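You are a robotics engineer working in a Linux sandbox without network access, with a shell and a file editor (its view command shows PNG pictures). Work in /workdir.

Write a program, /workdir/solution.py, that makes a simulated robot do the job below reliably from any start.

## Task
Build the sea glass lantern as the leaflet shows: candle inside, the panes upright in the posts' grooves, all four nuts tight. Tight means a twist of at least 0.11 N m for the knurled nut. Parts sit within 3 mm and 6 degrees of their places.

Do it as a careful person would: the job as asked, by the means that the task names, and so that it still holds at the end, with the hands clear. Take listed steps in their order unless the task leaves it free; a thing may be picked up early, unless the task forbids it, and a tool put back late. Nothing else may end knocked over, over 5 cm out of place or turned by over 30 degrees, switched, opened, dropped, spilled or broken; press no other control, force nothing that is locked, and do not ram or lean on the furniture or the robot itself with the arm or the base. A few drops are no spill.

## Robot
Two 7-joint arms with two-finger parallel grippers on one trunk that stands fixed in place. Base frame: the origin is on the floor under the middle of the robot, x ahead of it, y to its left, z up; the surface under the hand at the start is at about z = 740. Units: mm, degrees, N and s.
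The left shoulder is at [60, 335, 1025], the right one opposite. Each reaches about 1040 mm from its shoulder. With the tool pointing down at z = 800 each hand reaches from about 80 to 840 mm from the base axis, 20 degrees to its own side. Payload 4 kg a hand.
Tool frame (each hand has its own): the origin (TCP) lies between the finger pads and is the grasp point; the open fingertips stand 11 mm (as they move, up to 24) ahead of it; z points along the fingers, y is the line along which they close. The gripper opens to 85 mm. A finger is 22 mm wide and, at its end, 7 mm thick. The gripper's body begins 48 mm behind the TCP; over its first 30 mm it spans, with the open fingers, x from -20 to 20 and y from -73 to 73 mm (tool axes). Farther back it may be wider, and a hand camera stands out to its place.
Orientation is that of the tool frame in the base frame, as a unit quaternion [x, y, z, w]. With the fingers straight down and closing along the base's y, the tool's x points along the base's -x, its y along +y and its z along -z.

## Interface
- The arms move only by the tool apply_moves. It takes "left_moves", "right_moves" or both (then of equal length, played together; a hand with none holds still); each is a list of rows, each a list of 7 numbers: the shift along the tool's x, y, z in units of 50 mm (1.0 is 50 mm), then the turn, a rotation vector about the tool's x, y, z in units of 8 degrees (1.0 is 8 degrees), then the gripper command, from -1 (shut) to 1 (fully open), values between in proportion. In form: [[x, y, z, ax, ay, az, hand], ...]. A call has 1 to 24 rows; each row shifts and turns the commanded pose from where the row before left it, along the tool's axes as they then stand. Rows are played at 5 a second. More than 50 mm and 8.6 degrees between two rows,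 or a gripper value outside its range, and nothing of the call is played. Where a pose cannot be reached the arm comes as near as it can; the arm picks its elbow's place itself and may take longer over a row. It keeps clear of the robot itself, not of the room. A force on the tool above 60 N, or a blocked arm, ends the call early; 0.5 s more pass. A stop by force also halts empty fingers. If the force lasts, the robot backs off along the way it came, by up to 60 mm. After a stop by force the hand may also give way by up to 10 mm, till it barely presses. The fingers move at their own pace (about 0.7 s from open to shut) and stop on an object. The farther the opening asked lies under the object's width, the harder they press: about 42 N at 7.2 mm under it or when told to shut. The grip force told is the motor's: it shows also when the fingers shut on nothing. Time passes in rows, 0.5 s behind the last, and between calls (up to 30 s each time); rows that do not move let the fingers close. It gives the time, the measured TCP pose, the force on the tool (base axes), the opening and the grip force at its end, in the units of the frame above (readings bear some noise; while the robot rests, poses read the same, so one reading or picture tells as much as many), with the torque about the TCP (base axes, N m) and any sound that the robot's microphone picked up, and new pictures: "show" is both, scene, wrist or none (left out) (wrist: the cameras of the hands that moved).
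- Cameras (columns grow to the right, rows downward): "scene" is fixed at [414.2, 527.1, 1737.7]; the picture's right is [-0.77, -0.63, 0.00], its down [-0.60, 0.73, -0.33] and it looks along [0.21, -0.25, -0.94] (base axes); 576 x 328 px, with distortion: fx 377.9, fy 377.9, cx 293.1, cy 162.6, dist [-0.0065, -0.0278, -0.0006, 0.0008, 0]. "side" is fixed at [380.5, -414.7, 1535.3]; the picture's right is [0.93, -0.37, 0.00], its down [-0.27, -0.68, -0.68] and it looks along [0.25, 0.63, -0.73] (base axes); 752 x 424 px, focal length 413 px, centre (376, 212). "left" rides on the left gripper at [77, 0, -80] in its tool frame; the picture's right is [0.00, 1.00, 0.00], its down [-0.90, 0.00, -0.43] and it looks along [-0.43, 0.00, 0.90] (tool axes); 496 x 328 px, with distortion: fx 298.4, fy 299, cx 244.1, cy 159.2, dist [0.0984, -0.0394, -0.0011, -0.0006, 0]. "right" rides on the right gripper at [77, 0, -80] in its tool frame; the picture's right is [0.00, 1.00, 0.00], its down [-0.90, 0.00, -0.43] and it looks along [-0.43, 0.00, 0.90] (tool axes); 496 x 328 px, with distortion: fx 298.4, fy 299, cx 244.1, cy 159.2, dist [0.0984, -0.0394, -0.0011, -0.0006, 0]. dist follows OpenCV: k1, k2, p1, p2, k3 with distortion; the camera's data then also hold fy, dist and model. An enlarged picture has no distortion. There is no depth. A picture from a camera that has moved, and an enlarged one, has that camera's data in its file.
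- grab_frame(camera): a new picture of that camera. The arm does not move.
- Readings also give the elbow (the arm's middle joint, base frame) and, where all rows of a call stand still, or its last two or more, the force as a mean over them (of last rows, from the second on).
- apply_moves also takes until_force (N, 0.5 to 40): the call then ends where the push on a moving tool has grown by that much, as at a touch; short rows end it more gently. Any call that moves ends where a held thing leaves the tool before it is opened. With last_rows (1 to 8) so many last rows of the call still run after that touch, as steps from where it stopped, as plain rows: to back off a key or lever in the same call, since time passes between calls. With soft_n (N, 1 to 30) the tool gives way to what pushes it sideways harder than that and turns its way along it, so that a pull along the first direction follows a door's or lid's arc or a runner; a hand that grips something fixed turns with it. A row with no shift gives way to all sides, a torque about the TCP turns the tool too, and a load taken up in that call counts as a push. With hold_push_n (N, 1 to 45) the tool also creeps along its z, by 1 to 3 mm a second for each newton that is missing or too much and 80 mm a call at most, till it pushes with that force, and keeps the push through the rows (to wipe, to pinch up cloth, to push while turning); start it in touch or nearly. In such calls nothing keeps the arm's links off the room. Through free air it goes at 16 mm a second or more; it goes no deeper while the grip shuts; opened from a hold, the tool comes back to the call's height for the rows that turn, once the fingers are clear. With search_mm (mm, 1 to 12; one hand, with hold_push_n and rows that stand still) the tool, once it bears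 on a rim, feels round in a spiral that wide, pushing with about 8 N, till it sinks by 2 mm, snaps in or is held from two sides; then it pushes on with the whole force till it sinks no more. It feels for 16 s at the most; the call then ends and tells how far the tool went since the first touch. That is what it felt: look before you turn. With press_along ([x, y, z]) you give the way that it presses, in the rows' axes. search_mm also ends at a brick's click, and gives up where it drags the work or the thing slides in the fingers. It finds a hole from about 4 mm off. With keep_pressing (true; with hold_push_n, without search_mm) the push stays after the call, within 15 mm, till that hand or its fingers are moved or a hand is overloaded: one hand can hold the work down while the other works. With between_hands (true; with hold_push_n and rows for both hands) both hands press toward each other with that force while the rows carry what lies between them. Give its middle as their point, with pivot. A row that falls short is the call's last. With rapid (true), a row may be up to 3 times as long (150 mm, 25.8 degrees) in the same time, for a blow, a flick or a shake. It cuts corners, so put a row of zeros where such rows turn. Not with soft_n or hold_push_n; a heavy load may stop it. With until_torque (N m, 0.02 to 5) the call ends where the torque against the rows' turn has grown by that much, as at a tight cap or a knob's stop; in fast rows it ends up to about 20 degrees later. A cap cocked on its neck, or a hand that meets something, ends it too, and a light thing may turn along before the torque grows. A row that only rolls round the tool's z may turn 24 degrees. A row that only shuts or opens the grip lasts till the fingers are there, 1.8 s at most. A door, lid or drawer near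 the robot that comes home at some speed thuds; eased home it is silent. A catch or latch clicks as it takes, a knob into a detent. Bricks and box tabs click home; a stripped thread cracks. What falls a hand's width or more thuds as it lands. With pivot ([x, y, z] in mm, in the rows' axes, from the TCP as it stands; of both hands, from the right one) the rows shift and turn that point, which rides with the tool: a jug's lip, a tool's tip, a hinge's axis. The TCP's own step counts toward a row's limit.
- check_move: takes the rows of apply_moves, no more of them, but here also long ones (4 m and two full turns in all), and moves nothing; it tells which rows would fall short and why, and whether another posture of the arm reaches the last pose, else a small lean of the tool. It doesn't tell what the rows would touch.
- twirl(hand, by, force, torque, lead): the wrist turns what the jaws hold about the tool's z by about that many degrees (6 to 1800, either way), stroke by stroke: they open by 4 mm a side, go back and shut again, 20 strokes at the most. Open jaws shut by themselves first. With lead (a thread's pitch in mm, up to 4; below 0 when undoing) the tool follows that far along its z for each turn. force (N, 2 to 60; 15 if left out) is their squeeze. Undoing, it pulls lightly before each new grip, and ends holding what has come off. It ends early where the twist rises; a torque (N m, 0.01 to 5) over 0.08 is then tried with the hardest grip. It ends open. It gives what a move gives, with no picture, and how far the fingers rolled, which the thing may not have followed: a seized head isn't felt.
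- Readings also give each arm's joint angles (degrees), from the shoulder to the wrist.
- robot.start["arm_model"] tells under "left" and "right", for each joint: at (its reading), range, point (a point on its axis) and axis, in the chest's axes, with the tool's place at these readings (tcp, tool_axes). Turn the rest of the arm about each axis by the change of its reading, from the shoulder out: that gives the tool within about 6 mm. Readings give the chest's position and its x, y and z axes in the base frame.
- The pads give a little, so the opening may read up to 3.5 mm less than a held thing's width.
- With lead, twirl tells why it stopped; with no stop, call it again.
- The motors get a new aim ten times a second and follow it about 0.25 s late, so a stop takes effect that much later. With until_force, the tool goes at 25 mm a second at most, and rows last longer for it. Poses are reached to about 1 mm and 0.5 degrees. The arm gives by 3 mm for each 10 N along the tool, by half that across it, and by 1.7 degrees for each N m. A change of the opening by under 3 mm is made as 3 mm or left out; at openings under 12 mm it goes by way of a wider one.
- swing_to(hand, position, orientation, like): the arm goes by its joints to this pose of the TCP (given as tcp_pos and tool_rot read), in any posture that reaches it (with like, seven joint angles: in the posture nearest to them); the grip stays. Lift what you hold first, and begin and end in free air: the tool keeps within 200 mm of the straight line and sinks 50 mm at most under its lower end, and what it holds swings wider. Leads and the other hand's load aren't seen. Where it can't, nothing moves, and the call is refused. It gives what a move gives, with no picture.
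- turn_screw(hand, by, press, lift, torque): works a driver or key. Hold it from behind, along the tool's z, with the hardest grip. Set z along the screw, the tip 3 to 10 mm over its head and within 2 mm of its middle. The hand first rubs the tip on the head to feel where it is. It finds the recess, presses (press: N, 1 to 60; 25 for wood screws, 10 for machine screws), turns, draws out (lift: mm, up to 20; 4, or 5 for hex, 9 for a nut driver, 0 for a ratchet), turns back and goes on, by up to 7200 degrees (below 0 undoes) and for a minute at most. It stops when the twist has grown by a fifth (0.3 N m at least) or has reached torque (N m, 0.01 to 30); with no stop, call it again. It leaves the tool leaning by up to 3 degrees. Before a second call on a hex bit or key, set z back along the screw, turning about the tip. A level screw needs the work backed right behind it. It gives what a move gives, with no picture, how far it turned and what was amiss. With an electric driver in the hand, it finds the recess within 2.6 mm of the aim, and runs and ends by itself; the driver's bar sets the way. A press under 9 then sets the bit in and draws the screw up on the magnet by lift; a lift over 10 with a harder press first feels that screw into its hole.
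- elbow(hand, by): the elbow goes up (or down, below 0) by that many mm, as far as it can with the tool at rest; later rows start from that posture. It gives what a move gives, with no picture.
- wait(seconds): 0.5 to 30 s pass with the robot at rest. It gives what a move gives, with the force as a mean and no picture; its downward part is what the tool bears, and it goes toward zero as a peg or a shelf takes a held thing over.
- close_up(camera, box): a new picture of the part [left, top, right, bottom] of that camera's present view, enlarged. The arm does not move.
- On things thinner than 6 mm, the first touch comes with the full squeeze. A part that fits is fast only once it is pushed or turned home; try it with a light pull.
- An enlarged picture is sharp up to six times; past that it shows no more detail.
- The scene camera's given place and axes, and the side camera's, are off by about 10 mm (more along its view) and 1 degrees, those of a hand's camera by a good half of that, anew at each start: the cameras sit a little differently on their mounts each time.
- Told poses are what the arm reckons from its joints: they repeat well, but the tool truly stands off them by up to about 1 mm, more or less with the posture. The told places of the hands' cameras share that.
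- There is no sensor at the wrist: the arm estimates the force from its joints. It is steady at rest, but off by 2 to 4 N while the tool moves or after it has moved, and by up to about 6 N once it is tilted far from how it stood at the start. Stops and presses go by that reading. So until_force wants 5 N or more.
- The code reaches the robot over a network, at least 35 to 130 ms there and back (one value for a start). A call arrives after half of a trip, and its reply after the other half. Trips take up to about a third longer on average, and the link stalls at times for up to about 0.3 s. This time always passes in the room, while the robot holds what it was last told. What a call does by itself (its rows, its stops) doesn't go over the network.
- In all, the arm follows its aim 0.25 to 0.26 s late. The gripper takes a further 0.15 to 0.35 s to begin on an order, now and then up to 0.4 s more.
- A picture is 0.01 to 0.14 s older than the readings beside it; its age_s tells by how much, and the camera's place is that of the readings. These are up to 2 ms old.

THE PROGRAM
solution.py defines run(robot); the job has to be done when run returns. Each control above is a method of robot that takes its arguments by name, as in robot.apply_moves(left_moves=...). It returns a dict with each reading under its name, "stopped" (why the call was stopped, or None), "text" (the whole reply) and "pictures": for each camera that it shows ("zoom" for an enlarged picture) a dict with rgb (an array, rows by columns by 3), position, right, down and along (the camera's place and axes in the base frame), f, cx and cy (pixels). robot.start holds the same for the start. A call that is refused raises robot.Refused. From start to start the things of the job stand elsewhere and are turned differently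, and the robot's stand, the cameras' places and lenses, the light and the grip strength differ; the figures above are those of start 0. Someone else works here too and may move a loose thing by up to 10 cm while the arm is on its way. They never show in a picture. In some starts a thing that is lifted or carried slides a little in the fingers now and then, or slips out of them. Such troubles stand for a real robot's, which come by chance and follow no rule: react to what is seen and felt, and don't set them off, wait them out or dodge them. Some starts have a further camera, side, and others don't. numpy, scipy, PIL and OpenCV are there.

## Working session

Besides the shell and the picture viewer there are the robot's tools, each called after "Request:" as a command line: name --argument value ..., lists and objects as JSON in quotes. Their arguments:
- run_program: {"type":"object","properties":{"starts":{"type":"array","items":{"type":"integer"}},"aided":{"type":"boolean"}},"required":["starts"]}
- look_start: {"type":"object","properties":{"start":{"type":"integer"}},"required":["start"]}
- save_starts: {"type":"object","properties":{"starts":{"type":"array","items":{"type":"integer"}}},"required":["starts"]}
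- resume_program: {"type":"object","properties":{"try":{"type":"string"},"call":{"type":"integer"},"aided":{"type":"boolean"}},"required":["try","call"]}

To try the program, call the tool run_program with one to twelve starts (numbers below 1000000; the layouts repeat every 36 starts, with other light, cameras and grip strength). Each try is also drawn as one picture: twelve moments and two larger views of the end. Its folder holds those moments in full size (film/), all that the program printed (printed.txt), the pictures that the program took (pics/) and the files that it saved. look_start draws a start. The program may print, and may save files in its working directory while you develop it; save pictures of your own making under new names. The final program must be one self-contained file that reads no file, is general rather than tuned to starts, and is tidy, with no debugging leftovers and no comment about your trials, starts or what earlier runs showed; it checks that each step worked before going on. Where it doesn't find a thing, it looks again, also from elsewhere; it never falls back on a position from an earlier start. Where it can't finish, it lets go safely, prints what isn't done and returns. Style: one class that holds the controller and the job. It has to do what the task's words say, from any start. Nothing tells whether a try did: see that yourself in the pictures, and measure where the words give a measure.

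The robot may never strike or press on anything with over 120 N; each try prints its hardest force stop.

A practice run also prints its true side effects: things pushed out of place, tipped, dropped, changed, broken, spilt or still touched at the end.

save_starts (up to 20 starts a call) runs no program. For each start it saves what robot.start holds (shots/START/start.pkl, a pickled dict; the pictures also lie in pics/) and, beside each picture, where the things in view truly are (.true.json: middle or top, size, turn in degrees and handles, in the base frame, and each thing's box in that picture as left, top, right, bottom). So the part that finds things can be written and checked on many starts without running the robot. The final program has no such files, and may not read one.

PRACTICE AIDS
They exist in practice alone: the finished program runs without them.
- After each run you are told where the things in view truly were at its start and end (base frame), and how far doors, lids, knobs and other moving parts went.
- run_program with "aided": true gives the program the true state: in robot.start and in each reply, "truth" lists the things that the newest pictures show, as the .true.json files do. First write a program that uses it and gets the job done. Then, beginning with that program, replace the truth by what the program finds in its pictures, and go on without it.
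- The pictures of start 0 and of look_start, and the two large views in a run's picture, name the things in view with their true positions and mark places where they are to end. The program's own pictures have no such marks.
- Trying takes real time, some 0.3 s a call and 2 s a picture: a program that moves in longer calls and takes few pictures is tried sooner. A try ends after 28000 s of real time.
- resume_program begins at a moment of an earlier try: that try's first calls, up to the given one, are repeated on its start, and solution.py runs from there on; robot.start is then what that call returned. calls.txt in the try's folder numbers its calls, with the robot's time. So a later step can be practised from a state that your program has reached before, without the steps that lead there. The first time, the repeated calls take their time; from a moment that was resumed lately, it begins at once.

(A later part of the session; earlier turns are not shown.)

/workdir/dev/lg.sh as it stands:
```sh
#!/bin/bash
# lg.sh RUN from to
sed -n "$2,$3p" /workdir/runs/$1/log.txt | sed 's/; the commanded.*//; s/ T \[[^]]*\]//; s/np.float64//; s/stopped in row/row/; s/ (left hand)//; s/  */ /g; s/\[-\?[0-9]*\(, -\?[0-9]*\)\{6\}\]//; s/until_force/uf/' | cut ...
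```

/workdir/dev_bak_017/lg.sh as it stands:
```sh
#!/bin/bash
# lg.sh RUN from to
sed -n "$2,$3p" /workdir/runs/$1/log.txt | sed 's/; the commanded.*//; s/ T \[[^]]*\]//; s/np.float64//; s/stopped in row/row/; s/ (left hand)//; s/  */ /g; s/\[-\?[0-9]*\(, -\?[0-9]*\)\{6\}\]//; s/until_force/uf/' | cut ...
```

Request:
run_program --starts '[42,60,94,107,81,100,101,102,103,104]' --aided true

```text
start 42: the program ran to its end; ended at 539 s after 368 calls; force stops 0; side effects: none; picture: runs/025_start42/film.png
truly, at the start (base frame, mm): lantern base middle [645.0, 294.0, 822.0], turned -90.0 degrees; flameless candle middle [745.0, 340.0, 781.0], turned -75.0 degrees; grooved post middle [541.0, 459.0, 802.0], turned -90.0 degrees; grooved post middle [611.0, 459.0, 802.0], turned -90.0 degrees; grooved post middle [681.0, 459.0, 802.0], turned -90.0 degrees; grooved post middle [751.0, 459.0, 802.0], turned -90.0 degrees; blue glass pane middle [681.0, 594.0, 799.0], turned -90.0 degrees; green glass pane middle [611.0, 594.0, 799.0], turned -90.0 degrees; green glass pane middle [751.0, 594.0, 799.0], turned -90.0 degrees; blue glass pane middle [541.0, 594.0, 799.0], turned -90.0 degrees; lantern roof middle [716.0, 39.0, 793.0], turned -90.0 degrees; knurled nut middle [449.0, 102.0, 746.0], turned -68.0 degrees; knurled nut middle [507.0, 275.0, 758.0], turned -29.0 degrees; knurled nut middle [356.0, 26.0, 746.0], turned -158.0 degrees; knurled nut middle [446.0, -23.0, 746.0], turned 104.0 degrees
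truly, at the end (base frame, mm): lantern base middle [645.0, 294.0, 822.0], turned -90.0 degrees; flameless candle middle [647.0, 294.0, 805.0], turned -118.0 degrees; grooved post middle [595.0, 241.0, 822.0], turned -92.0 degrees; grooved post middle [593.0, 346.0, 822.0], turned -87.0 degrees; grooved post middle [698.0, 347.0, 822.0], turned -90.0 degrees; grooved post middle [699.0, 242.0, 822.0], turned -87.0 degrees; blue glass pane middle [595.0, 293.0, 823.0], turned 91.0 degrees; green glass pane middle [645.0, 347.0, 823.0], turned -180.0 degrees; green glass pane middle [647.0, 241.0, 823.0], turned 180.0 degrees; blue glass pane middle [698.0, 293.0, 823.0], turned 91.0 degrees; lantern roof middle [645.0, 293.0, 901.0], turned 90.0 degrees; knurled nut middle [449.0, 102.0, 746.0], turned -68.0 degrees; knurled nut middle [507.0, 275.0, 758.0], turned -29.0 degrees; knurled nut middle [356.0, 26.0, 746.0], turned -158.0 degrees; knurled nut middle [446.0, -23.0, 746.0], turned 104.0 degrees; lantern work board middle [646.0, 294.0, 757.0], turned -90.0 degrees
Trying again: the roof doesn't sit right.
Trying again: the base isn't to be seen.
Trying again: the base isn't to be seen.
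Trying again: the base isn't to be seen.
Not done: the base isn't to be seen.
clock 538.8 real 559 pics 153

start 60: the program ran to its end; ended at 780 s after 486 calls; force stops 0; side effects: none; picture: runs/025_start60/film.png
truly, at the start (base frame, mm): lantern base middle [608.0, 237.0, 822.0], turned 101.0 degrees; flameless candle middle [592.0, 17.0, 781.0], turned -69.0 degrees; grooved post middle [541.0, 409.0, 802.0], turned -90.0 degrees; grooved post middle [611.0, 409.0, 802.0], turned -90.0 degrees; grooved post middle [681.0, 409.0, 802.0], turned -90.0 degrees; grooved post middle [751.0, 409.0, 802.0], turned -90.0 degrees; blue glass pane middle [681.0, 544.0, 799.0], turned -90.0 degrees; green glass pane middle [611.0, 544.0, 799.0], turned -90.0 degrees; green glass pane middle [751.0, 544.0, 799.0], turned -90.0 degrees; blue glass pane middle [541.0, 544.0, 799.0], turned -90.0 degrees; lantern roof middle [716.0, -11.0, 793.0], turned -90.0 degrees; knurled nut middle [441.0, 60.0, 746.0], turned -150.0 degrees; knurled nut middle [479.0, 326.0, 758.0], turned -161.0 degrees; knurled nut middle [447.0, 260.0, 746.0], turned 123.0 degrees; knurled nut middle [532.0, 16.0, 758.0], turned -168.0 degrees; lantern work board middle [646.0, 244.0, 757.0], turned -90.0 degrees
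truly, at the end (base frame, mm): lantern base middle [608.0, 236.0, 822.0], turned 101.0 degrees; flameless candle middle [607.0, 236.0, 805.0], turned -45.0 degrees; grooved post middle [648.0, 297.0, 822.0], turned -79.0 degrees; grooved post middle [669.0, 194.0, 822.0], turned -78.0 degrees; grooved post middle [566.0, 174.0, 822.0], turned -79.0 degrees; grooved post middle [545.0, 277.0, 822.0], turned -79.0 degrees; blue glass pane middle [658.0, 247.0, 823.0], turned 101.0 degrees; green glass pane middle [618.0, 184.0, 823.0], turned -169.0 degrees; green glass pane middle [597.0, 287.0, 823.0], turned -169.0 degrees; blue glass pane middle [556.0, 224.0, 823.0], turned 101.0 degrees; lantern roof middle [607.0, 236.0, 901.0], turned -79.0 degrees; knurled nut middle [566.0, 175.0, 891.0], turned 158.0 degrees; knurled nut middle [668.0, 195.0, 891.0], turned 154.0 degrees; knurled nut middle [443.0, 102.0, 746.0], turned -116.0 degrees; knurled nut middle [546.0, 277.0, 891.0], turned 176.0 degrees; lantern work board middle [646.0, 244.0, 757.0], turned -90.0 degrees
nut at 132.4; nut at 132.9; nut at 132.7; Trying again: the nut has left the fingers.
Trying again: there is no way to grip the nut.
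Trying again: the nut has left the fingers.
Trying again: the nut has left the fingers.
Not done: the nut has left the fingers.
clock 780.2 real 777 pics 191

start 94: the program ran to its end; ended at 796 s after 532 calls; force stops 0; side effects: none; picture: runs/025_start94/film.png
truly, at the start (base frame, mm): lantern base middle [592.0, 249.0, 822.0], turned -170.0 degrees; flameless candle middle [645.0, 118.0, 781.0], turned 102.0 degrees; grooved post middle [541.0, 409.0, 802.0], turned -90.0 degrees; grooved post middle [611.0, 409.0, 802.0], turned -90.0 degrees; grooved post middle [681.0, 409.0, 802.0], turned -90.0 degrees; grooved post middle [751.0, 409.0, 802.0], turned -90.0 degrees; blue glass pane middle [681.0, 544.0, 799.0], turned -90.0 degrees; green glass pane middle [611.0, 544.0, 799.0], turned -90.0 degrees; green glass pane middle [751.0, 544.0, 799.0], turned -90.0 degrees; blue glass pane middle [541.0, 544.0, 799.0], turned -90.0 degrees; lantern roof middle [716.0, -11.0, 793.0], turned -90.0 degrees; knurled nut middle [447.0, 220.0, 746.0], turned -10.0 degrees; knurled nut middle [591.0, -155.0, 746.0], turned 15.0 degrees; knurled nut middle [496.0, -147.0, 746.0], turned 6.0 degrees; knurled nut middle [400.0, 78.0, 746.0], turned 38.0 degrees
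truly, at the end (base frame, mm): lantern base middle [592.0, 249.0, 822.0], turned -170.0 degrees; flameless candle middle [593.0, 248.0, 805.0], turned 53.0 degrees; grooved post middle [533.0, 291.0, 822.0], turned -80.0 degrees; grooved post middle [635.0, 310.0, 822.0], turned -81.0 degrees; grooved post middle [653.0, 207.0, 822.0], turned -81.0 degrees; grooved post middle [550.0, 189.0, 822.0], turned -80.0 degrees; blue glass pane middle [584.0, 301.0, 823.0], turned -170.0 degrees; green glass pane middle [645.0, 258.0, 823.0], turned 100.0 degrees; green glass pane middle [541.0, 240.0, 823.0], turned 100.0 degrees; blue glass pane middle [601.0, 198.0, 823.0], turned -170.0 degrees; lantern roof middle [593.0, 248.0, 901.0], turned 10.0 degrees; knurled nut middle [532.0, 291.0, 891.0], turned -117.0 degrees; knurled nut middle [653.0, 206.0, 891.0], turned 94.0 degrees; knurled nut middle [550.0, 188.0, 891.0], turned 76.0 degrees; knurled nut middle [635.0, 309.0, 891.0], turned 18.0 degrees; lantern work board middle [646.0, 244.0, 757.0], turned -90.0 degrees
Trying again: the pane has left the fingers.
nut at 132.3; nut at 132.4; nut at 132.7; Trying again: the nut has left the fingers.
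Trying again: the nut has left the fingers.
nut at 132.7; clock 795.9 real 783 pics 216

start 107: the program ran to its end; ended at 373 s after 186 calls; force stops 0; side effects: none; picture: runs/025_start107/film.png
truly, at the start (base frame, mm): lantern base middle [647.0, 243.0, 822.0], turned -90.0 degrees; flameless candle middle [786.0, 265.0, 781.0], turned 139.0 degrees; grooved post middle [591.0, 359.0, 802.0], turned -90.0 degrees; grooved post middle [661.0, 359.0, 802.0], turned -90.0 degrees; grooved post middle [731.0, 359.0, 802.0], turned -90.0 degrees; grooved post middle [801.0, 359.0, 802.0], turned -90.0 degrees; blue glass pane middle [731.0, 494.0, 799.0], turned -90.0 degrees; green glass pane middle [661.0, 494.0, 799.0], turned -90.0 degrees; green glass pane middle [801.0, 494.0, 799.0], turned -90.0 degrees; blue glass pane middle [591.0, 494.0, 799.0], turned -90.0 degrees; lantern roof middle [766.0, -61.0, 793.0], turned -90.0 degrees; knurled nut middle [646.0, -241.0, 746.0], turned -1.0 degrees; knurled nut middle [513.0, 19.0, 751.0], turned -86.0 degrees; knurled nut middle [560.0, -25.0, 758.0], turned -178.0 degrees; knurled nut middle [571.0, -121.0, 758.0], turned 45.0 degrees
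truly, at the end (base frame, mm): lantern base middle [647.0, 243.0, 822.0], turned -91.0 degrees; flameless candle middle [649.0, 244.0, 805.0], turned 125.0 degrees; grooved post middle [591.0, 359.0, 802.0], turned -90.0 degrees; grooved post middle [597.0, 296.0, 822.0], turned -91.0 degrees; grooved post middle [701.0, 295.0, 822.0], turned 180.0 degrees; grooved post middle [700.0, 191.0, 822.0], turned -90.0 degrees; blue glass pane middle [731.0, 494.0, 799.0], turned -90.0 degrees; green glass pane middle [661.0, 494.0, 799.0], turned -90.0 degrees; green glass pane middle [801.0, 494.0, 799.0], turned -90.0 degrees; blue glass pane middle [591.0, 494.0, 799.0], turned -90.0 degrees; lantern roof middle [766.0, -61.0, 793.0], turned -90.0 degrees; knurled nut middle [646.0, -241.0, 746.0], turned -1.0 degrees; knurled nut middle [513.0, 19.0, 751.0], turned -86.0 degrees; knurled nut middle [560.0, -25.0, 758.0], turned -178.0 degrees; knurled nut middle [571.0, -121.0, 758.0], turned 45.0 degrees; lantern work board middle [696.0, 194.0, 757.0], turned -90.0 degrees
Trying again: no loose post is to be seen.
Trying again: no loose post is to be seen.
Trying again: no loose post is to be seen.
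Trying again: no loose post is to be seen.
Not done: no loose post is to be seen.
clock 372.7 real 436 pics 81

start 81: the program ran to its end; ended at 371 s after 199 calls; force stops 0; side effects: none; picture: runs/025_start81/film.png
truly, at the start (base frame, mm): lantern base middle [749.0, 256.0, 822.0], turned 171.0 degrees; flameless candle middle [800.0, 119.0, 781.0], turned 55.0 degrees; grooved post middle [591.0, 359.0, 802.0], turned -90.0 degrees; grooved post middle [661.0, 359.0, 802.0], turned -90.0 degrees; grooved post middle [731.0, 359.0, 802.0], turned -90.0 degrees; grooved post middle [801.0, 359.0, 802.0], turned -90.0 degrees; blue glass pane middle [731.0, 494.0, 799.0], turned -90.0 degrees; green glass pane middle [661.0, 494.0, 799.0], turned -90.0 degrees; green glass pane middle [801.0, 494.0, 799.0], turned -90.0 degrees; blue glass pane middle [591.0, 494.0, 799.0], turned -90.0 degrees; lantern roof middle [766.0, -61.0, 793.0], turned -90.0 degrees; knurled nut middle [561.0, 184.0, 758.0], turned -105.0 degrees; knurled nut middle [551.0, -139.0, 758.0], turned 156.0 degrees; knurled nut middle [486.0, 257.0, 746.0], turned 18.0 degrees; knurled nut middle [491.0, 156.0, 746.0], turned 123.0 degrees
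truly, at the end (base frame, mm): lantern base middle [656.0, 239.0, 822.0], turned 171.0 degrees; flameless candle middle [656.0, 238.0, 805.0], turned 56.0 degrees; grooved post middle [591.0, 359.0, 802.0], turned -90.0 degrees; grooved post middle [612.0, 298.0, 822.0], turned -98.0 degrees; grooved post middle [699.0, 179.0, 822.0], turned -99.0 degrees; grooved post middle [597.0, 194.0, 822.0], turned -99.0 degrees; blue glass pane middle [731.0, 494.0, 799.0], turned -90.0 degrees; green glass pane middle [661.0, 494.0, 799.0], turned -90.0 degrees; green glass pane middle [801.0, 494.0, 799.0], turned -90.0 degrees; blue glass pane middle [591.0, 494.0, 799.0], turned -90.0 degrees; lantern roof middle [766.0, -61.0, 793.0], turned -90.0 degrees; knurled nut middle [600.0, 100.0, 758.0], turned -97.0 degrees; knurled nut middle [551.0, -139.0, 758.0], turned 156.0 degrees; knurled nut middle [486.0, 257.0, 746.0], turned 18.0 degrees; knurled nut middle [491.0, 156.0, 746.0], turned 123.0 degrees; lantern work board middle [696.0, 194.0, 757.0], turned -90.0 degrees
Trying again: no loose post is to be seen.
Trying again: no loose post is to be seen.
Trying again: no loose post is to be seen.
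Trying again: no loose post is to be seen.
Not done: no loose post is to be seen.
clock 370.6 real 480 pics 83

start 100: the program ran to its end; ended at 678 s after 421 calls; force stops 0; side effects: lantern roof is still touched; picture: runs/025_start100/film.png
truly, at the start (base frame, mm): lantern base middle [679.0, 187.0, 822.0], turned -75.0 degrees; flameless candle middle [750.0, 369.0, 781.0], turned 52.0 degrees; grooved post middle [541.0, 409.0, 802.0], turned -90.0 degrees; grooved post middle [611.0, 409.0, 802.0], turned -90.0 degrees; grooved post middle [681.0, 409.0, 802.0], turned -90.0 degrees; grooved post middle [751.0, 409.0, 802.0], turned -90.0 degrees; blue glass pane middle [681.0, 544.0, 799.0], turned -90.0 degrees; green glass pane middle [611.0, 544.0, 799.0], turned -90.0 degrees; green glass pane middle [751.0, 544.0, 799.0], turned -90.0 degrees; blue glass pane middle [541.0, 544.0, 799.0], turned -90.0 degrees; lantern roof middle [716.0, -11.0, 793.0], turned -90.0 degrees; knurled nut middle [395.0, 65.0, 746.0], turned -87.0 degrees; knurled nut middle [524.0, 287.0, 758.0], turned -89.0 degrees; knurled nut middle [550.0, 116.0, 758.0], turned 120.0 degrees; knurled nut middle [533.0, 44.0, 758.0], turned 80.0 degrees; lantern work board middle [646.0, 244.0, 757.0], turned -90.0 degrees
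truly, at the end (base frame, mm): lantern base middle [654.0, 203.0, 822.0], turned -74.0 degrees; flameless candle middle [655.0, 203.0, 805.0], turned -22.0 degrees; grooved post middle [618.0, 139.0, 822.0], turned -77.0 degrees; grooved post middle [590.0, 240.0, 822.0], turned -75.0 degrees; grooved post middle [691.0, 267.0, 822.0], turned -73.0 degrees; grooved post middle [719.0, 167.0, 822.0], turned -73.0 degrees; blue glass pane middle [604.0, 190.0, 823.0], turned 106.0 degrees; green glass pane middle [641.0, 253.0, 823.0], turned -165.0 degrees; green glass pane middle [669.0, 152.0, 823.0], turned -165.0 degrees; blue glass pane middle [705.0, 218.0, 823.0], turned 106.0 degrees; lantern roof middle [655.0, 204.0, 901.0], turned -74.0 degrees; knurled nut middle [395.0, 65.0, 746.0], turned -87.0 degrees; knurled nut middle [524.0, 287.0, 758.0], turned -89.0 degrees; knurled nut middle [550.0, 116.0, 758.0], turned 120.0 degrees; knurled nut middle [690.0, 267.0, 891.0], turned 69.0 degrees; lantern work board middle [646.0, 244.0, 757.0], turned -90.0 degrees
Trying again: the pane has slid to the fingertips.
nut at 132.9; Trying again: something is in the fingers' way at the nut.
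Trying again: something is in the fingers' way at the nut.
Trying again: something is in the fingers' way at the nut.
Trying again: something is in the fingers' way at the nut.
Not done: something is in the fingers' way at the nut.
clock 677.9 real 740 pics 171

start 101: the program ran to its end; ended at 626 s after 423 calls; force stops 0; side effects: none; picture: runs/025_start101/film.png
truly, at the start (base frame, mm): lantern base middle [632.0, 291.0, 822.0], turned -96.0 degrees; flameless candle middle [599.0, -36.0, 781.0], turned 88.0 degrees; grooved post middle [541.0, 409.0, 802.0], turned -90.0 degrees; grooved post middle [611.0, 409.0, 802.0], turned -90.0 degrees; grooved post middle [681.0, 409.0, 802.0], turned -90.0 degrees; grooved post middle [751.0, 409.0, 802.0], turned -90.0 degrees; blue glass pane middle [681.0, 544.0, 799.0], turned -90.0 degrees; green glass pane middle [611.0, 544.0, 799.0], turned -90.0 degrees; green glass pane middle [751.0, 544.0, 799.0], turned -90.0 degrees; blue glass pane middle [541.0, 544.0, 799.0], turned -90.0 degrees; lantern roof middle [716.0, -11.0, 793.0], turned -90.0 degrees; knurled nut middle [491.0, 166.0, 758.0], turned -57.0 degrees; knurled nut middle [480.0, 283.0, 758.0], turned -177.0 degrees; knurled nut middle [574.0, 59.0, 758.0], turned 57.0 degrees; knurled nut middle [599.0, -170.0, 746.0], turned 51.0 degrees
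truly, at the end (base frame, mm): lantern base middle [631.0, 291.0, 822.0], turned -96.0 degrees; flameless candle middle [633.0, 291.0, 805.0], turned 97.0 degrees; grooved post middle [575.0, 244.0, 822.0], turned -98.0 degrees; grooved post middle [586.0, 348.0, 822.0], turned 175.0 degrees; grooved post middle [689.0, 337.0, 822.0], turned 174.0 degrees; grooved post middle [679.0, 234.0, 822.0], turned -96.0 degrees; blue glass pane middle [684.0, 286.0, 823.0], turned -95.0 degrees; green glass pane middle [638.0, 342.0, 823.0], turned 174.0 degrees; green glass pane middle [627.0, 239.0, 823.0], turned 174.0 degrees; blue glass pane middle [581.0, 296.0, 823.0], turned -96.0 degrees; lantern roof middle [633.0, 290.0, 901.0], turned 85.0 degrees; knurled nut middle [586.0, 348.0, 891.0], turned -58.0 degrees; knurled nut middle [575.0, 245.0, 891.0], turned -179.0 degrees; knurled nut middle [689.0, 337.0, 891.0], turned 50.0 degrees; knurled nut middle [679.0, 234.0, 891.0], turned 48.0 degrees; lantern work board middle [646.0, 244.0, 757.0], turned -90.0 degrees
nut at 133.0; nut at 132.4; Trying again: the nut has left the fingers.
nut at 133.5; nut at 133.4; clock 625.5 real 625 pics 180

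start 102: the program ran to its end; ended at 599 s after 411 calls; force stops 0; side effects: none; picture: runs/025_start102/film.png
truly, at the start (base frame, mm): lantern base middle [606.0, 297.0, 822.0], turned 87.0 degrees; flameless candle middle [749.0, 226.0, 781.0], turned -96.0 degrees; grooved post middle [541.0, 409.0, 802.0], turned -90.0 degrees; grooved post middle [611.0, 409.0, 802.0], turned -90.0 degrees; grooved post middle [681.0, 409.0, 802.0], turned -90.0 degrees; grooved post middle [751.0, 409.0, 802.0], turned -90.0 degrees; blue glass pane middle [681.0, 544.0, 799.0], turned -90.0 degrees; green glass pane middle [611.0, 544.0, 799.0], turned -90.0 degrees; green glass pane middle [751.0, 544.0, 799.0], turned -90.0 degrees; blue glass pane middle [541.0, 544.0, 799.0], turned -90.0 degrees; lantern roof middle [716.0, -11.0, 793.0], turned -90.0 degrees; knurled nut middle [488.0, -119.0, 758.0], turned -40.0 degrees; knurled nut middle [563.0, -115.0, 758.0], turned 4.0 degrees; knurled nut middle [375.0, 187.0, 746.0], turned 14.0 degrees; knurled nut middle [479.0, -54.0, 758.0], turned -161.0 degrees
truly, at the end (base frame, mm): lantern base middle [606.0, 297.0, 822.0], turned 88.0 degrees; flameless candle middle [604.0, 297.0, 805.0], turned -80.0 degrees; grooved post middle [659.0, 347.0, 822.0], turned -180.0 degrees; grooved post middle [655.0, 242.0, 822.0], turned -92.0 degrees; grooved post middle [550.0, 246.0, 822.0], turned 177.0 degrees; grooved post middle [555.0, 351.0, 822.0], turned -90.0 degrees; blue glass pane middle [658.0, 295.0, 823.0], turned -92.0 degrees; green glass pane middle [602.0, 244.0, 823.0], turned 178.0 degrees; green glass pane middle [606.0, 348.0, 823.0], turned 177.0 degrees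; blue glass pane middle [553.0, 299.0, 823.0], turned 87.0 degrees; lantern roof middle [604.0, 296.0, 901.0], turned 88.0 degrees; knurled nut middle [488.0, -119.0, 758.0], turned -40.0 degrees; knurled nut middle [563.0, -115.0, 758.0], turned 4.0 degrees; knurled nut middle [375.0, 187.0, 746.0], turned 14.0 degrees; knurled nut middle [479.0, -54.0, 758.0], turned -161.0 degrees; lantern work board middle [646.0, 244.0, 757.0], turned -90.0 degrees
Trying again: the roof doesn't sit right.
Trying again: the base isn't to be seen.
Trying again: the base isn't to be seen.
Trying again: the base isn't to be seen.
Not done: the base isn't to be seen.
clock 599.3 real 647 pics 163

start 103: the program ran to its end; ended at 598 s after 445 calls; force stops 0; side effects: none; picture: runs/025_start103/film.png
truly, at the start (base frame, mm): lantern base middle [659.0, 320.0, 822.0], turned -9.0 degrees; flameless candle middle [715.0, 195.0, 781.0], turned 165.0 degrees; grooved post middle [541.0, 459.0, 802.0], turned -90.0 degrees; grooved post middle [611.0, 459.0, 802.0], turned -90.0 degrees; grooved post middle [681.0, 459.0, 802.0], turned -90.0 degrees; grooved post middle [751.0, 459.0, 802.0], turned -90.0 degrees; blue glass pane middle [681.0, 594.0, 799.0], turned -90.0 degrees; green glass pane middle [611.0, 594.0, 799.0], turned -90.0 degrees; green glass pane middle [751.0, 594.0, 799.0], turned -90.0 degrees; blue glass pane middle [541.0, 594.0, 799.0], turned -90.0 degrees; lantern roof middle [716.0, 39.0, 793.0], turned -90.0 degrees; knurled nut middle [497.0, 423.0, 758.0], turned -138.0 degrees; knurled nut middle [496.0, 194.0, 758.0], turned -21.0 degrees; knurled nut middle [480.0, -14.0, 758.0], turned 66.0 degrees; knurled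 nut middle [396.0, -89.0, 746.0], turned -165.0 degrees
truly, at the end (base frame, mm): lantern base middle [660.0, 321.0, 822.0], turned -9.0 degrees; flameless candle middle [661.0, 322.0, 805.0], turned -172.0 degrees; grooved post middle [704.0, 262.0, 822.0], turned -101.0 degrees; grooved post middle [600.0, 278.0, 822.0], turned -97.0 degrees; grooved post middle [616.0, 382.0, 822.0], turned -100.0 degrees; grooved post middle [720.0, 366.0, 822.0], turned -99.0 degrees; blue glass pane middle [651.0, 271.0, 823.0], turned 171.0 degrees; green glass pane middle [712.0, 314.0, 823.0], turned -98.0 degrees; green glass pane middle [607.0, 329.0, 823.0], turned -99.0 degrees; blue glass pane middle [669.0, 374.0, 823.0], turned 171.0 degrees; lantern roof middle [661.0, 323.0, 901.0], turned -9.0 degrees; knurled nut middle [719.0, 365.0, 891.0], turned -138.0 degrees; knurled nut middle [703.0, 263.0, 891.0], turned -32.0 degrees; knurled nut middle [616.0, 381.0, 891.0], turned 57.0 degrees; knurled nut middle [600.0, 278.0, 891.0], turned -150.0 degrees; lantern work board middle [646.0, 294.0, 757.0], turned -90.0 degrees
nut at 133.2; nut at 133.0; nut at 133.2; nut at 132.7; clock 598.3 real 636 pics 177

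start 104: the program ran to its end; ended at 571 s after 380 calls; force stops 0; side effects: none; picture: runs/025_start104/film.png
truly, at the start (base frame, mm): lantern base middle [645.0, 294.0, 822.0], turned -90.0 degrees; flameless candle middle [749.0, 190.0, 781.0], turned -30.0 degrees; grooved post middle [541.0, 459.0, 802.0], turned -90.0 degrees; grooved post middle [611.0, 459.0, 802.0], turned -90.0 degrees; grooved post middle [681.0, 459.0, 802.0], turned -90.0 degrees; grooved post middle [751.0, 459.0, 802.0], turned -90.0 degrees; blue glass pane middle [681.0, 594.0, 799.0], turned -90.0 degrees; green glass pane middle [611.0, 594.0, 799.0], turned -90.0 degrees; green glass pane middle [751.0, 594.0, 799.0], turned -90.0 degrees; blue glass pane middle [541.0, 594.0, 799.0], turned -90.0 degrees; lantern roof middle [716.0, 39.0, 793.0], turned -90.0 degrees; knurled nut middle [549.0, -46.0, 758.0], turned -89.0 degrees; knurled nut middle [484.0, -13.0, 758.0], turned 80.0 degrees; knurled nut middle [521.0, 194.0, 758.0], turned 17.0 degrees; knurled nut middle [517.0, 244.0, 758.0], turned 75.0 degrees
truly, at the end (base frame, mm): lantern base middle [644.0, 293.0, 822.0], turned -90.0 degrees; flameless candle middle [646.0, 293.0, 805.0], turned -2.0 degrees; grooved post middle [593.0, 242.0, 822.0], turned -90.0 degrees; grooved post middle [594.0, 346.0, 822.0], turned -89.0 degrees; grooved post middle [698.0, 346.0, 822.0], turned -90.0 degrees; grooved post middle [697.0, 241.0, 822.0], turned -91.0 degrees; blue glass pane middle [593.0, 293.0, 823.0], turned 89.0 degrees; green glass pane middle [646.0, 346.0, 823.0], turned 180.0 degrees; green glass pane middle [645.0, 242.0, 823.0], turned 179.0 degrees; blue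 glass pane middle [697.0, 294.0, 823.0], turned 90.0 degrees; lantern roof middle [645.0, 293.0, 901.0], turned 89.0 degrees; knurled nut middle [549.0, -46.0, 758.0], turned -89.0 degrees; knurled nut middle [484.0, -13.0, 758.0], turned 80.0 degrees; knurled nut middle [521.0, 194.0, 758.0], turned 18.0 degrees; knurled nut middle [517.0, 244.0, 758.0], turned 76.0 degrees; lantern work board middle [646.0, 294.0, 757.0], turned -90.0 degrees
Trying again: no loose pane is to be seen.
Trying again: the roof doesn't sit right.
Trying again: the base isn't to be seen.
Trying again: the base isn't to be seen.
Trying again: the base isn't to be seen.
Not done: the base isn't to be seen.
clock 571.4 real 668 pics 159
```

```bash
cd /workdir; grep -h 'off roof' runs/025_*/log.txt | cut -c1-120; grep -h 'sight_built' runs/025_*/log.txt | cut -c1-60 | head; for s in 60 94 101; do echo -- $s; grep -n -B7 '!! take the nut' runs/025_start$s/log.txt | grep -E 'sight nut|apply 1 |apply 6' | sed 's/; the commanded.*//; s/ T \[[^]]*\]//; s/  */ /g; s/\[-\?[0-9]*\(, -\?[0-9]*\)\{6\}\]//' | cut -c1-150; done
```

```text
 465.4  = off roof True [ 0.45 -0.31] [-0.94  0.09 -0.11] TRUE [(872.0, 1.0, 0)]
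 407.9  = off roof True [0.29 1.  ] [-1.02 -0.1   0.17] TRUE [(872.0, 0.0, 0)]
 435.2  = off roof True [0.29 0.29] [-0.99  0.02  0.  ] TRUE [(872.0, 0.0, 0)]
 432.8  = off roof True [0.4  1.17] [-1.22  0.03  0.14] TRUE [(872.0, 0.0, 0)]
 460.2  = off roof True [ 0.94 -0.14] [-1.05  0.12 -0.21] TRUE [(872.0, 0.0, 0)]
 488.4  = off roof True [1.22 0.28] [-1.09  0.06 -0.01] TRUE [(872.0, 0.0, 0)]
 373.1  = off roof True [-0.46  0.36] [0.35 0.11 0.09] TRUE [(872.0, 0.0, 0)]
 416.5  = off roof True [0.09 1.04] [-1.07  0.18  0.33] TRUE [(872.0, -1.0, 0)]
 442.0  = off roof True [-0.08  0.79] [-1.15  0.06 -0.02] TRUE [(872.0, 0.0, 0)]
 466.6  = off roof True [ 0.15 -0.3 ] [-1.11  0.14 -0.08] TRUE [(872.0, -1.0, 0)]
 382.2  = off roof True [-0.47  0.6 ] [-1.09 -0.08  0.24] TRUE [(872.0, 1.0, 0)]
 407.8  = off roof True [0.75 0.38] [-1.11 -0.04 -0.21] TRUE [(872.0, 0.0, 0)]
 433.2  = off roof True [ 0.97 -0.21] [-1.2   0.04 -0.03] TRUE [(872.0, 0.0, 0)]
 375.9  = off roof True [ 0.48 -0.33] [0.12 0.05 0.08] TRUE [(872.0, 0.0, 0)]
 445.2  = off roof True [-0.83  1.43] [-0.96  0.05  0.25] TRUE [(872.0, 0.0, 0)]
-- 60
469- 516.5 = sight nut v [151] 0.82 [434.5 96.77 751.3 ] y-143.2 t90.0 TRUE [440.0, 99.0] 736.0 -60.0 90
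472- 521.1 .365 apply 1 [441.3 100.9 769.8] F [0.0, 0.3, 0.4] w 21.2 33.6  
473- 522.6 .366 apply 6 [441.5 101.3 805.6] F [-1.7, -1.8, -0.6] w 0.0 24.9  stopped in row 6 (left hand): the held thing left the tool
555- 630.9 = sight nut v [170] 0.83 [436.51 94.62 751.3 ] y-145.2 t90.0 TRUE [441.0, 97.0] 736.0 -59.0 90
558- 635.5 .417 apply 1 [443. 98.1 769.9] F [-0.2, 0.2, 1.7] w 21.2 33.6  
559- 637.4 .418 apply 6 [443.2 98.3 806.1] F [1.5, -0.5, 1.7] w 0.0 27.4  stopped in row 6 (left hand): the held thing left the tool
-- 94
-- 101
440- 516.7 = sight nut v [152] 0.88 [491.15 167.26 752. ] y-1.6 t0.0 TRUE [491.0, 166.0] 752.0 -57.0 0
443- 521.4 .357 apply 1 [491.5 167.6 778.5] F [-0.3, 1.8, -0.2] w 21.1 33.5  
444- 522.9 .358 apply 6 [491.5 167. 814.1] F [-1.2, 0.8, -1.1] w 0.0 26.1  stopped in row 6 (left hand): the held thing left the tool
```

```bash
cd /workdir && for s in 60 94; do echo -- $s; grep -n '!!.*nut' runs/025_start$s/log.txt | cut -c1-80; done; n=$(grep -n '!!.*nut' runs/025_start60/log.txt | head -1 | cut -d: -f1); dev/lg.sh 025_start60 $((n-14)) $n 160; n=$(grep -n '!!.*nut' runs/025_start94/log.txt | head -1 | cut -d: -f1); dev/lg.sh 025_start94 $((n-12)) $n 160;  n=$(grep -n '!!.*nut' runs/025_start94/log.txt | tail -1 | cut -d: -f1); dev/lg.sh 025_start94 $((n-14)) $n 160
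```

```text
-- 60
474: 522.6    !! take the nut has left the fingers
475: 522.6   !! shift_over the nut has left the fingers
476: 522.6  !! mount_part the nut has left the fingers
523: 582.0   !! shift_over there is no way to grip the nut
524: 582.0  !! mount_part there is no way to grip the nut
560: 637.4    !! take the nut has left the fingers
561: 637.4   !! shift_over the nut has left the fingers
562: 637.4  !! mount_part the nut has left the fingers
631: 716.4    !! set_down the nut has left the fingers
632: 716.4   !! shift_over the nut has left the fingers
633: 716.4  !! mount_part the nut has left the fingers
673: 780.2    !! set_down the nut has left the fingers
674: 780.2   !! shift_over the nut has left the fingers
675: 780.2  !! mount_part the nut has left the fingers
-- 94
602: 679.5   !! insert the nut has left the fingers
603: 679.5  !! mount_part the nut has left the fingers
634: 728.5   !! insert the nut has left the fingers
635: 728.5  !! mount_part the nut has left the fingers
 511.6 > shift_over nut rt530
 511.6 = plan None
 511.6 = plan None
 511.6 = plan None
 511.6 = plan None
 511.6 = plan None
 511.6 = plan ('2.1', 'pick', '[441.59 100.51 770.04] y30.1 t180.0', 'place', '[440. 100. 769.89] y0.0 t180.0', 'lean', (0.0))
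 511.6 > take nut rt531
 516.5 .361 apply 14 [441.9 100.4 829.7] F [-1.2, 0.0, 1.1] w 36.3 0.0  
 516.5 = sight nut v [151] 0.82 [434.5 96.77 751.3 ] y-143.2 t90.0 TRUE [440.0, 99.0] 736.0 -60.0 90
 517.6 .363 apply 2 [440.8 99.9 806.5] F [-0.2, -0.5, -0.1] w 36.3 0.1  
 519.8 .364 apply 8 {'uf': 8} [441.3 100.9 769.6] F [-0.2, 0.3, 0.2] w 36.3 0.1  
 521.1 .365 apply 1 [441.3 100.9 769.8] F [0.0, 0.3, 0.4] w 21.2 33.6  
 522.6 .366 apply 6 [441.5 101.3 805.6] F [-1.7, -1.8, -0.6] w 0.0 24.9  row 6: the held thing left the tool
 522.6 !! take the nut has left the fingers
 666.9 = plan ('10.4', 'pick', '[457.05 59.97 766.85] y-0.1 t140.0', 'place', '[529.96 304.84 910.08] y-79.1 t130.0', 'lean', (0.0))
 666.9 > take nut rt672
 671.5 .457 apply 15 [455.4 59.6 826.9] F [1.5, -3.5, -2.4] w 36.0 0.1  
 671.5 = sight nut v [187] 0.86 [432.8 60.09 751.3 ] y3.3 t90.0 TRUE [438.0, 60.0] 736.0 90.0 90
 672.5 .459 apply 2 [457.6 59.4 802.6] F [0.3, -2.2, -3.2] w 36.0 0.0  
 674.7 .460 apply 8 {'uf': 8} [457. 59.9 766.6] F [1.6, -3.9, -2.9] w 36.0 0.1  
 675.9 .461 apply 1 [457.2 59.9 766.9] F [1.7, -3.5, -2.6] w 21.1 34.6  
 677.7 .462 apply 6 [457. 59.8 802.8] F [1.8, -2.0, -1.7] w 21.1 34.8  
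 677.7 = gauge nut v [188] 0.86 [432.15 60.19 786.78] y4.3 t89.7 TRUE [438.0, 60.0] 772.0 90.0 90
 677.7 = slid nut [-0.15 -0.05 0.57] [ 0.01 0.27 -0.03] foot [-0.08 -0.05 0.61]
 677.7 > insert nut rt679
 679.5 .465 apply 22 [456.5 60. 935.2] F [1.5, -1.6, -2.2] w 0.0 26.5  row 4: the held thing left the tool
 679.5 !! insert the nut has left the fingers
 716.9 = sight nut v [196] 0.89 [428.59 162.64 740. ] y1.1 t0.0 TRUE [428.0, 162.0] 740.0 -121.0 0
 716.9 = plan ('1.7', 'pick', '[428.59 162.64 766.24] y-28.9 t180.0', 'place', '[532.91 290.24 911.24] y-49.8 t180.0', 'lean', (0.0))
 716.9 > take nut rt715
 720.3 .484 apply 8 [428.8 162.2 826.5] F [1.1, -1.1, -0.9] w 36.5 0.0  
 720.3 = sight nut v [197] 0.89 [428.42 162.44 740. ] y3.5 t0.0 TRUE [428.0, 162.0] 740.0 -121.0 0
 721.3 .486 apply 2 [428.1 163.1 802.5] F [1.8, -0.3, -0.3] w 36.5 0.0  
 723.5 .487 apply 8 {'uf': 8} [428.7 162.1 766.7] F [0.3, -0.5, 0.4] w 36.5 0.0  
 724.6 .488 apply 1 [428.7 162.3 766.6] F [0.3, -0.5, 0.9] w 22.8 35.0  
 726.4 .489 apply 6 [428.5 162. 802.7] F [0.9, -1.1, -1.2] w 22.8 35.0  
 726.4 = gauge nut v [198] 0.88 [428.33 162.1 776.74] y3.5 t0.2 TRUE [428.0, 162.0] 776.0 -121.0 1
 726.4 = slid nut [ 0.08 -0.01 -0.64] [-0.02 0.18 -0. ] foot [ 0.12 -0.01 -0.64]
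 726.4 > insert nut rt721
 728.5 .492 apply 10 [446.2 176.5 974.9] F [-0.5, -0.5, -0.5] w 0.0 25.9  heard: thud | row 7: the held thing left the tool
 728.5 !! insert the nut has left the fingers
 728.5 !! mount_part the nut has left the fingers
```

```bash
cd /workdir && cat > dev/sl.py <<'E'
import sys,re,glob
for f in sorted(sum([glob.glob(f'/workdir/runs/{a}/log.txt') for a in sys.argv[1:]],[])):
    out=[]; z=None; z0=None
    for l in open(f):
        m=re.search(r'\.\d+ \w+ \d+ .*?\[ *([-\d.]+) +([-\d.]+) +([-\d.]+) *\] F .* w ([\d.]+) ([\d.]+)',l)
        if m:
            z=float(m[3])
            if z0=='arm' and float(m[5])>15: z0=z; out.append(' '+name[:2]+('(%s)'%m[4][1:] if name=='nut' else '')+':')
        m=re.search(r'= sight (\w+) .*TRUE \[.*?\] ([\d.]+) \S+ (\d+)',l)
        if m: name=m[1]; foot=float(m[2]); tilt=int(m[3])
        if '> take' in l: z0='arm'
        m=re.search(r'= gauge .*TRUE \[.*?\] ([\d.]+) \S+ (\d+)',l)
        if m and z0!='arm': out.append('%.0f,'%((z-z0)-(float(m[1])-foot)) if abs(int(m[2])-tilt)<20 else 'r,')
        if re.search(r'!! (take|insert|set_down).*left the',l): out.append('LOST@%.0f'%(z-z0))
    print(f.split('/')[-2],''.join(out).replace('-0','0').replace(', ',' '))
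E
python3 dev/sl.py '025_*'
```

```text
025_start100  ca:0,1 po:0,0 po:0,0 po:0,0 po:0,0 pa:0,0 pa:0 pa:0,0 pa:1,1 pa:0,0 ro:0,0 nu(1.3):0,0,
025_start101  ca:1,0 po:0,3 po:-1,-1 po:0,0 po:5,7 pa:1,1 pa:0,0 pa:0,0 pa:0,3 ro:0,0 ro:0,5 nu(2.8):-1,-1 nu(2.8):0,0 nu(1.1):LOST@36 nu(1.1):0,0 nu(1.1):0,0,
025_start102  ca:5,5,9,14 po:1,0 po:0,0 po:0,0 po:0,6 pa:0,1 pa:0,1 pa:0,0 pa:0,6 ro:0,0 ro:0,0 ro:0,0,
025_start103  ca:0,0 po:0,0 po:0,0 po:0,0 po:0,0 pa:0,-1 pa:0,1 pa:0,0 pa:0,0 ro:0,0 nu(2.9):0,0,0 nu(2.0):0,0,0 nu(2.9):0,0,0 nu(2.3):1,0,1,
025_start104  ca:0,0 po:0,0 po:0,0 po:0,0 po:0,0 pa:0,0 pa:0,0 pa:0,0 pa:0,0 ro:0,0 ro:0,1 ro:0,0,
025_start107  ca:0,0 po:0,0 po:0,0 po:0,0,
025_start42  ca:0,0 po:0,0 po:0,-1 po:0,0 po:0,0 pa:0,0 pa:0,0 pa:1,1 pa:0,1 ro:0,0 ro:0,1 ro:1,0,
025_start60  ca:0,1 po:0,0 po:0,0 po:0,0 po:0,0 pa:0,0 pa:0,1 pa:0,0 pa:0,1 ro:0,1 nu(2.9):0,0 nu(2.5):0,0 nu(2.1):0,0 nu(1.2):0 nu(1.2):LOST@36 nu(1.2):LOST@36 nu(2.9):0 nu(2.1):0,LOST@213 nu(2.9):0,LOST@159
025_start81  nu(1.2):0 ca:0,0 po:0,0 po:0,0 po:0,0,
025_start94  ca:0,0 po:0,0 po:0,0 po:0,0 po:0,0 pa:0,4 pa:LOST@36 pa:0,0 pa:0,3 pa:0,0 ro:0,0 nu(1.6):0 nu(1.1):1,r,r nu(2.8):0,0,1 nu(1.1):0,0,0 nu(1.1):0 nu(1.1):1 nu(1.1):0,LOST@168 nu(2.8):0,LOST@208 nu(1.1):0,0,
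```

```bash
cd /workdir && sed -n '432,675p' runs/025_start60/log.txt | grep -E "sight nut|gauge|plan \(|apply 1  |left the tool|!! mount" | sed 's/np.float64//; s/; the commanded.*//; s/ T \[[^]]*\]//; s/  */ /g; s/\[-\?[0-9]*\(, -\?[0-9]*\)\{6\}\]//; s/, .lean.*//' | grep -v 'w 85\|w 14' | cut -c1-140; n=$(grep -n 'insert nut' runs/025_start103/log.txt | head -1 | cut -d: -f1); dev/lg.sh 025_start103 $n $((n+24)) 130 | grep -v 'sight_lan'
```

```text
 475.2 = plan ('14.6', 'pick', '[438.98 245.63 762.9 ] y59.0 t120.0', 'place', '[424.07 90.8 767.82] y-150.0 t150.0'
 482.7 = sight nut v [148] 0.79 [447.32 259.65 752. ] y178.6 t180.0 TRUE [447.0, 260.0] 740.0 123.0 180
 487.2 .349 apply 1 [438.4 245. 762.9] F [-0.2, 1.7, -0.2] w 21.2 33.3  
 489.0 = gauge nut v [149] 0.77 [446.91 259.37 788.2 ] y178.7 t179.6 TRUE [447.0, 259.0] 776.0 123.0 180
 505.1 .357 apply 1 [425.6 90.7 768.3] F [-0.2, 0.2, 0.2] w 36.3 0.1  
 511.6 = sight nut v [150] 0.66 [435.1 96.75 751.3 ] y37.7 t90.0 TRUE [440.0, 99.0] 736.0 -60.0 90
 511.6 = plan ('2.1', 'pick', '[441.59 100.51 770.04] y30.1 t180.0', 'place', '[440. 100. 769.89] y0.0 t180.0'
 516.5 = sight nut v [151] 0.82 [434.5 96.77 751.3 ] y-143.2 t90.0 TRUE [440.0, 99.0] 736.0 -60.0 90
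 521.1 .365 apply 1 [441.3 100.9 769.8] F [0.0, 0.3, 0.4] w 21.2 33.6  
 522.6 .366 apply 6 [441.5 101.3 805.6] F [-1.7, -1.8, -0.6] w 0.0 24.9  stopped in row 6 (left hand): the held thing left the tool
 522.6 !! mount_part the nut has left the fingers
 565.4 = sight nut v [158] 0.42 [828.97 298.26 751.3 ] y172.2 t90.0 TRUE [668.0, 195.0] 885.0 154.0 0
 573.1 = sight nut v [159] 0.38 [847.5 299.88 751.3 ] y70.9 t90.0 TRUE [668.0, 195.0] 885.0 154.0 0
 580.1 = sight nut v [160] 0.52 [855.25 260.91 751.3 ] y116.6 t90.0 TRUE [668.0, 195.0] 885.0 154.0 0
 582.0 = sight nut v [161] 0.50 [856.05 260.93 751.3 ] y-81.8 t90.0 TRUE [668.0, 195.0] 885.0 154.0 0
 582.0 !! mount_part there is no way to grip the nut
 624.0 = sight nut v [168] 0.65 [436.45 94.5 751.3 ] y-149.5 t90.0 TRUE [441.0, 97.0] 736.0 -59.0 90
 626.0 = sight nut v [169] 0.65 [436.24 94.24 751.3 ] y-151.4 t90.0 TRUE [441.0, 97.0] 736.0 -59.0 90
 626.0 = plan ('2.5', 'pick', '[442.7 98.06 770.04] y30.6 t180.0', 'place', '[440. 100. 769.89] y0.0 t180.0'
 630.9 = sight nut v [170] 0.83 [436.51 94.62 751.3 ] y-145.2 t90.0 TRUE [441.0, 97.0] 736.0 -59.0 90
 635.5 .417 apply 1 [443. 98.1 769.9] F [-0.2, 0.2, 1.7] w 21.2 33.6  
 637.4 .418 apply 6 [443.2 98.3 806.1] F [1.5, -0.5, 1.7] w 0.0 27.4  stopped in row 6 (left hand): the held thing left the tool
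 637.4 !! mount_part the nut has left the fingers
 677.4 = sight nut v [177] 0.73 [451.49 105.99 752. ] y-179.7 t180.0 TRUE [452.0, 106.0] 740.0 -85.0 180
 677.4 = plan ('3.3', 'pick', '[451.49 105.99 765.74] y0.3 t180.0', 'place', '[440. 100. 765.74] y0.0 t180.0'
 682.2 = sight nut v [178] 0.72 [451.19 106.47 752. ] y-179.5 t180.0 TRUE [452.0, 106.0] 740.0 -85.0 180
 686.6 .441 apply 1 [450.5 106.1 764.9] F [-0.4, -1.4, -0.1] w 22.9 34.2  
 688.3 = gauge nut v [179] 0.70 [451.45 105.59 789. ] y-179.5 t179.9 TRUE [452.0, 105.0] 777.0 -84.0 180
 696.1 .447 apply 1 [439.1 99.7 765. ] F [0.5, -0.5, 0.7] w 35.7 0.1  
 700.3 = sight nut v [180] 0.75 [440.43 99.5 752. ] y-179.9 t180.0 TRUE [440.0, 99.0] 740.0 -85.0 180
 700.3 = plan ('11.8', 'pick', '[432.13 85.05 762.9 ] y60.1 t120.0', 'place', '[424.07 90.8 767.82] y-150.0 t150.0'
 708.1 = sight nut v [181] 0.80 [439.69 99.56 752. ] y-179.8 t180.0 TRUE [440.0, 99.0] 740.0 -85.0 180
 712.5 .455 apply 1 [431.7 84.8 763.2] F [0.5, 0.1, 0.1] w 22.1 33.4  
 714.3 = gauge nut v [182] 0.77 [440.12 99.66 787.71] y-179.7 t179.7 TRUE [440.0, 100.0] 775.0 -87.0 180
 716.4 .458 apply 24 [431.5 84.9 975.8] F [-1.1, 2.1, 1.0] w 0.0 27.2  heard: thud | stopped in row 7 (left hand): the held thing left the t
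 716.4 !! mount_part the nut has left the fingers
 720.7 .461 apply 1 [ 431.4 84.7 1010.7] F [-0.1, 2.6, -1.0] w 84.8 0.0  
 763.2 = sight nut v [189] 0.73 [445.16 99.28 752. ] y180.0 t180.0 TRUE [445.0, 99.0] 740.0 -120.0 180
 763.2 = plan ('12.9', 'pick', '[436.82 84.84 762.9 ] y60.0 t120.0', 'place', '[424.07 90.8 767.82] y-150.0 t150.0'
 770.9 = sight nut v [190] 0.81 [445.08 99.29 752. ] y179.6 t180.0 TRUE [445.0, 99.0] 740.0 -120.0 180
 775.6 .482 apply 1 [436.3 85. 763.3] F [-0.5, 0.9, 0.6] w 22.9 34.0  
 777.4 = gauge nut v [191] 0.79 [445.11 99.24 788.23] y179.6 t179.4 TRUE [445.0, 99.0] 776.0 -120.0 180
 780.2 .486 apply 24 [436.1 85.3 922.6] F [0.0, 1.7, -0.4] w 0.0 27.4  stopped in row 4 (left hand): the held thing left the tool
 780.2 !! mount_part the nut has left the fingers
 388.0 > insert nut rt423
 392.3 .276 apply 16 [596.8 309.3 974.4] F [-0.5, -0.9, -0.2] w 22.9 29.1  
 392.3 = gauge nut v [118] 0.81 [596.94 309.34 949.25] y-9.0 t0.0 TRUE [597.0, 308.0] 949.0 56.0 1
 392.3 = slid nut [-0.03 0.01 0.03] [-0.03 0.03 0. ] foot [-0.02 0.02 0.03]
 392.3 = moved [ 0.16 -0.85 0.02] 0.10 True
 394.9 .281 apply 6 [617.6 380.8 929.8] F [-0.3, -0.8, 1.2] w 22.9 28.8  
 395.9 .282 apply 2 [617.1 381.9 922. ] F [0.2, -0.2, 1.8] w 22.9 28.7  
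 398.2 .283 apply 10 {'uf': 6} [616.8 381.6 917.3] F [-0.2, -0.4, 0.9] w 22.9 28.7  row 8: TOUCH
 399.4 .284 apply 3 [616.9 381.5 930.3] F [-0.9, 0.5, -0.6] w 22.9 28.3  
 401.3 .286 apply 6 [596.4 308. 973.3] F [-0.8, -0.1, 0.4] w 22.9 29.2  
 401.3 = gauge nut v [123] 0.81 [596.52 308.05 948.12] y-9.0 t0.0 TRUE [597.0, 307.0] 948.0 56.0 1
 401.3 = slid nut [-0.04 0. 0.04] [-0.03 0.02 -0. ] foot [-0.03 0.01 0.04]
 401.3 = moved [-1.06 0.64 -0.69] -0.36 True
 404.2 .291 apply 7 [615.9 382.6 929. ] F [-0.7, -1.6, -0.8] w 22.9 28.9  
 405.2 .292 apply 2 [617.2 382.3 921. ] F [-0.3, -0.8, 1.2] w 22.9 29.0  
 407.3 .293 apply 10 {'uf': 6} [616.9 382.5 917.4] F [-0.8, 0.4, 1.3] w 22.9 28.0  row 7: TOUCH
 408.5 .294 apply 3 [616.5 382.1 929.3] F [0.4, 0.3, -1.2] w 22.9 28.3  
 409.4 .295 apply 2 [617.5 382.3 920.2] F [0.1, -0.9, -0.7] w 22.9 28.1  
 411.4 .296 apply 9 {'uf': 6} [617.2 382.2 917.1] F [0.7, -0.3, 0.1] w 22.9 28.7  row 7: TOUCH
 412.6 .297 apply 3 [617.1 382.2 928.9] F [0.4, -0.2, -0.1] w 22.9 29.7  
 413.6 .298 apply 2 [616.8 383.6 921.8] F [-1.2, -0.8, -0.7] w 22.9 28.8  
```

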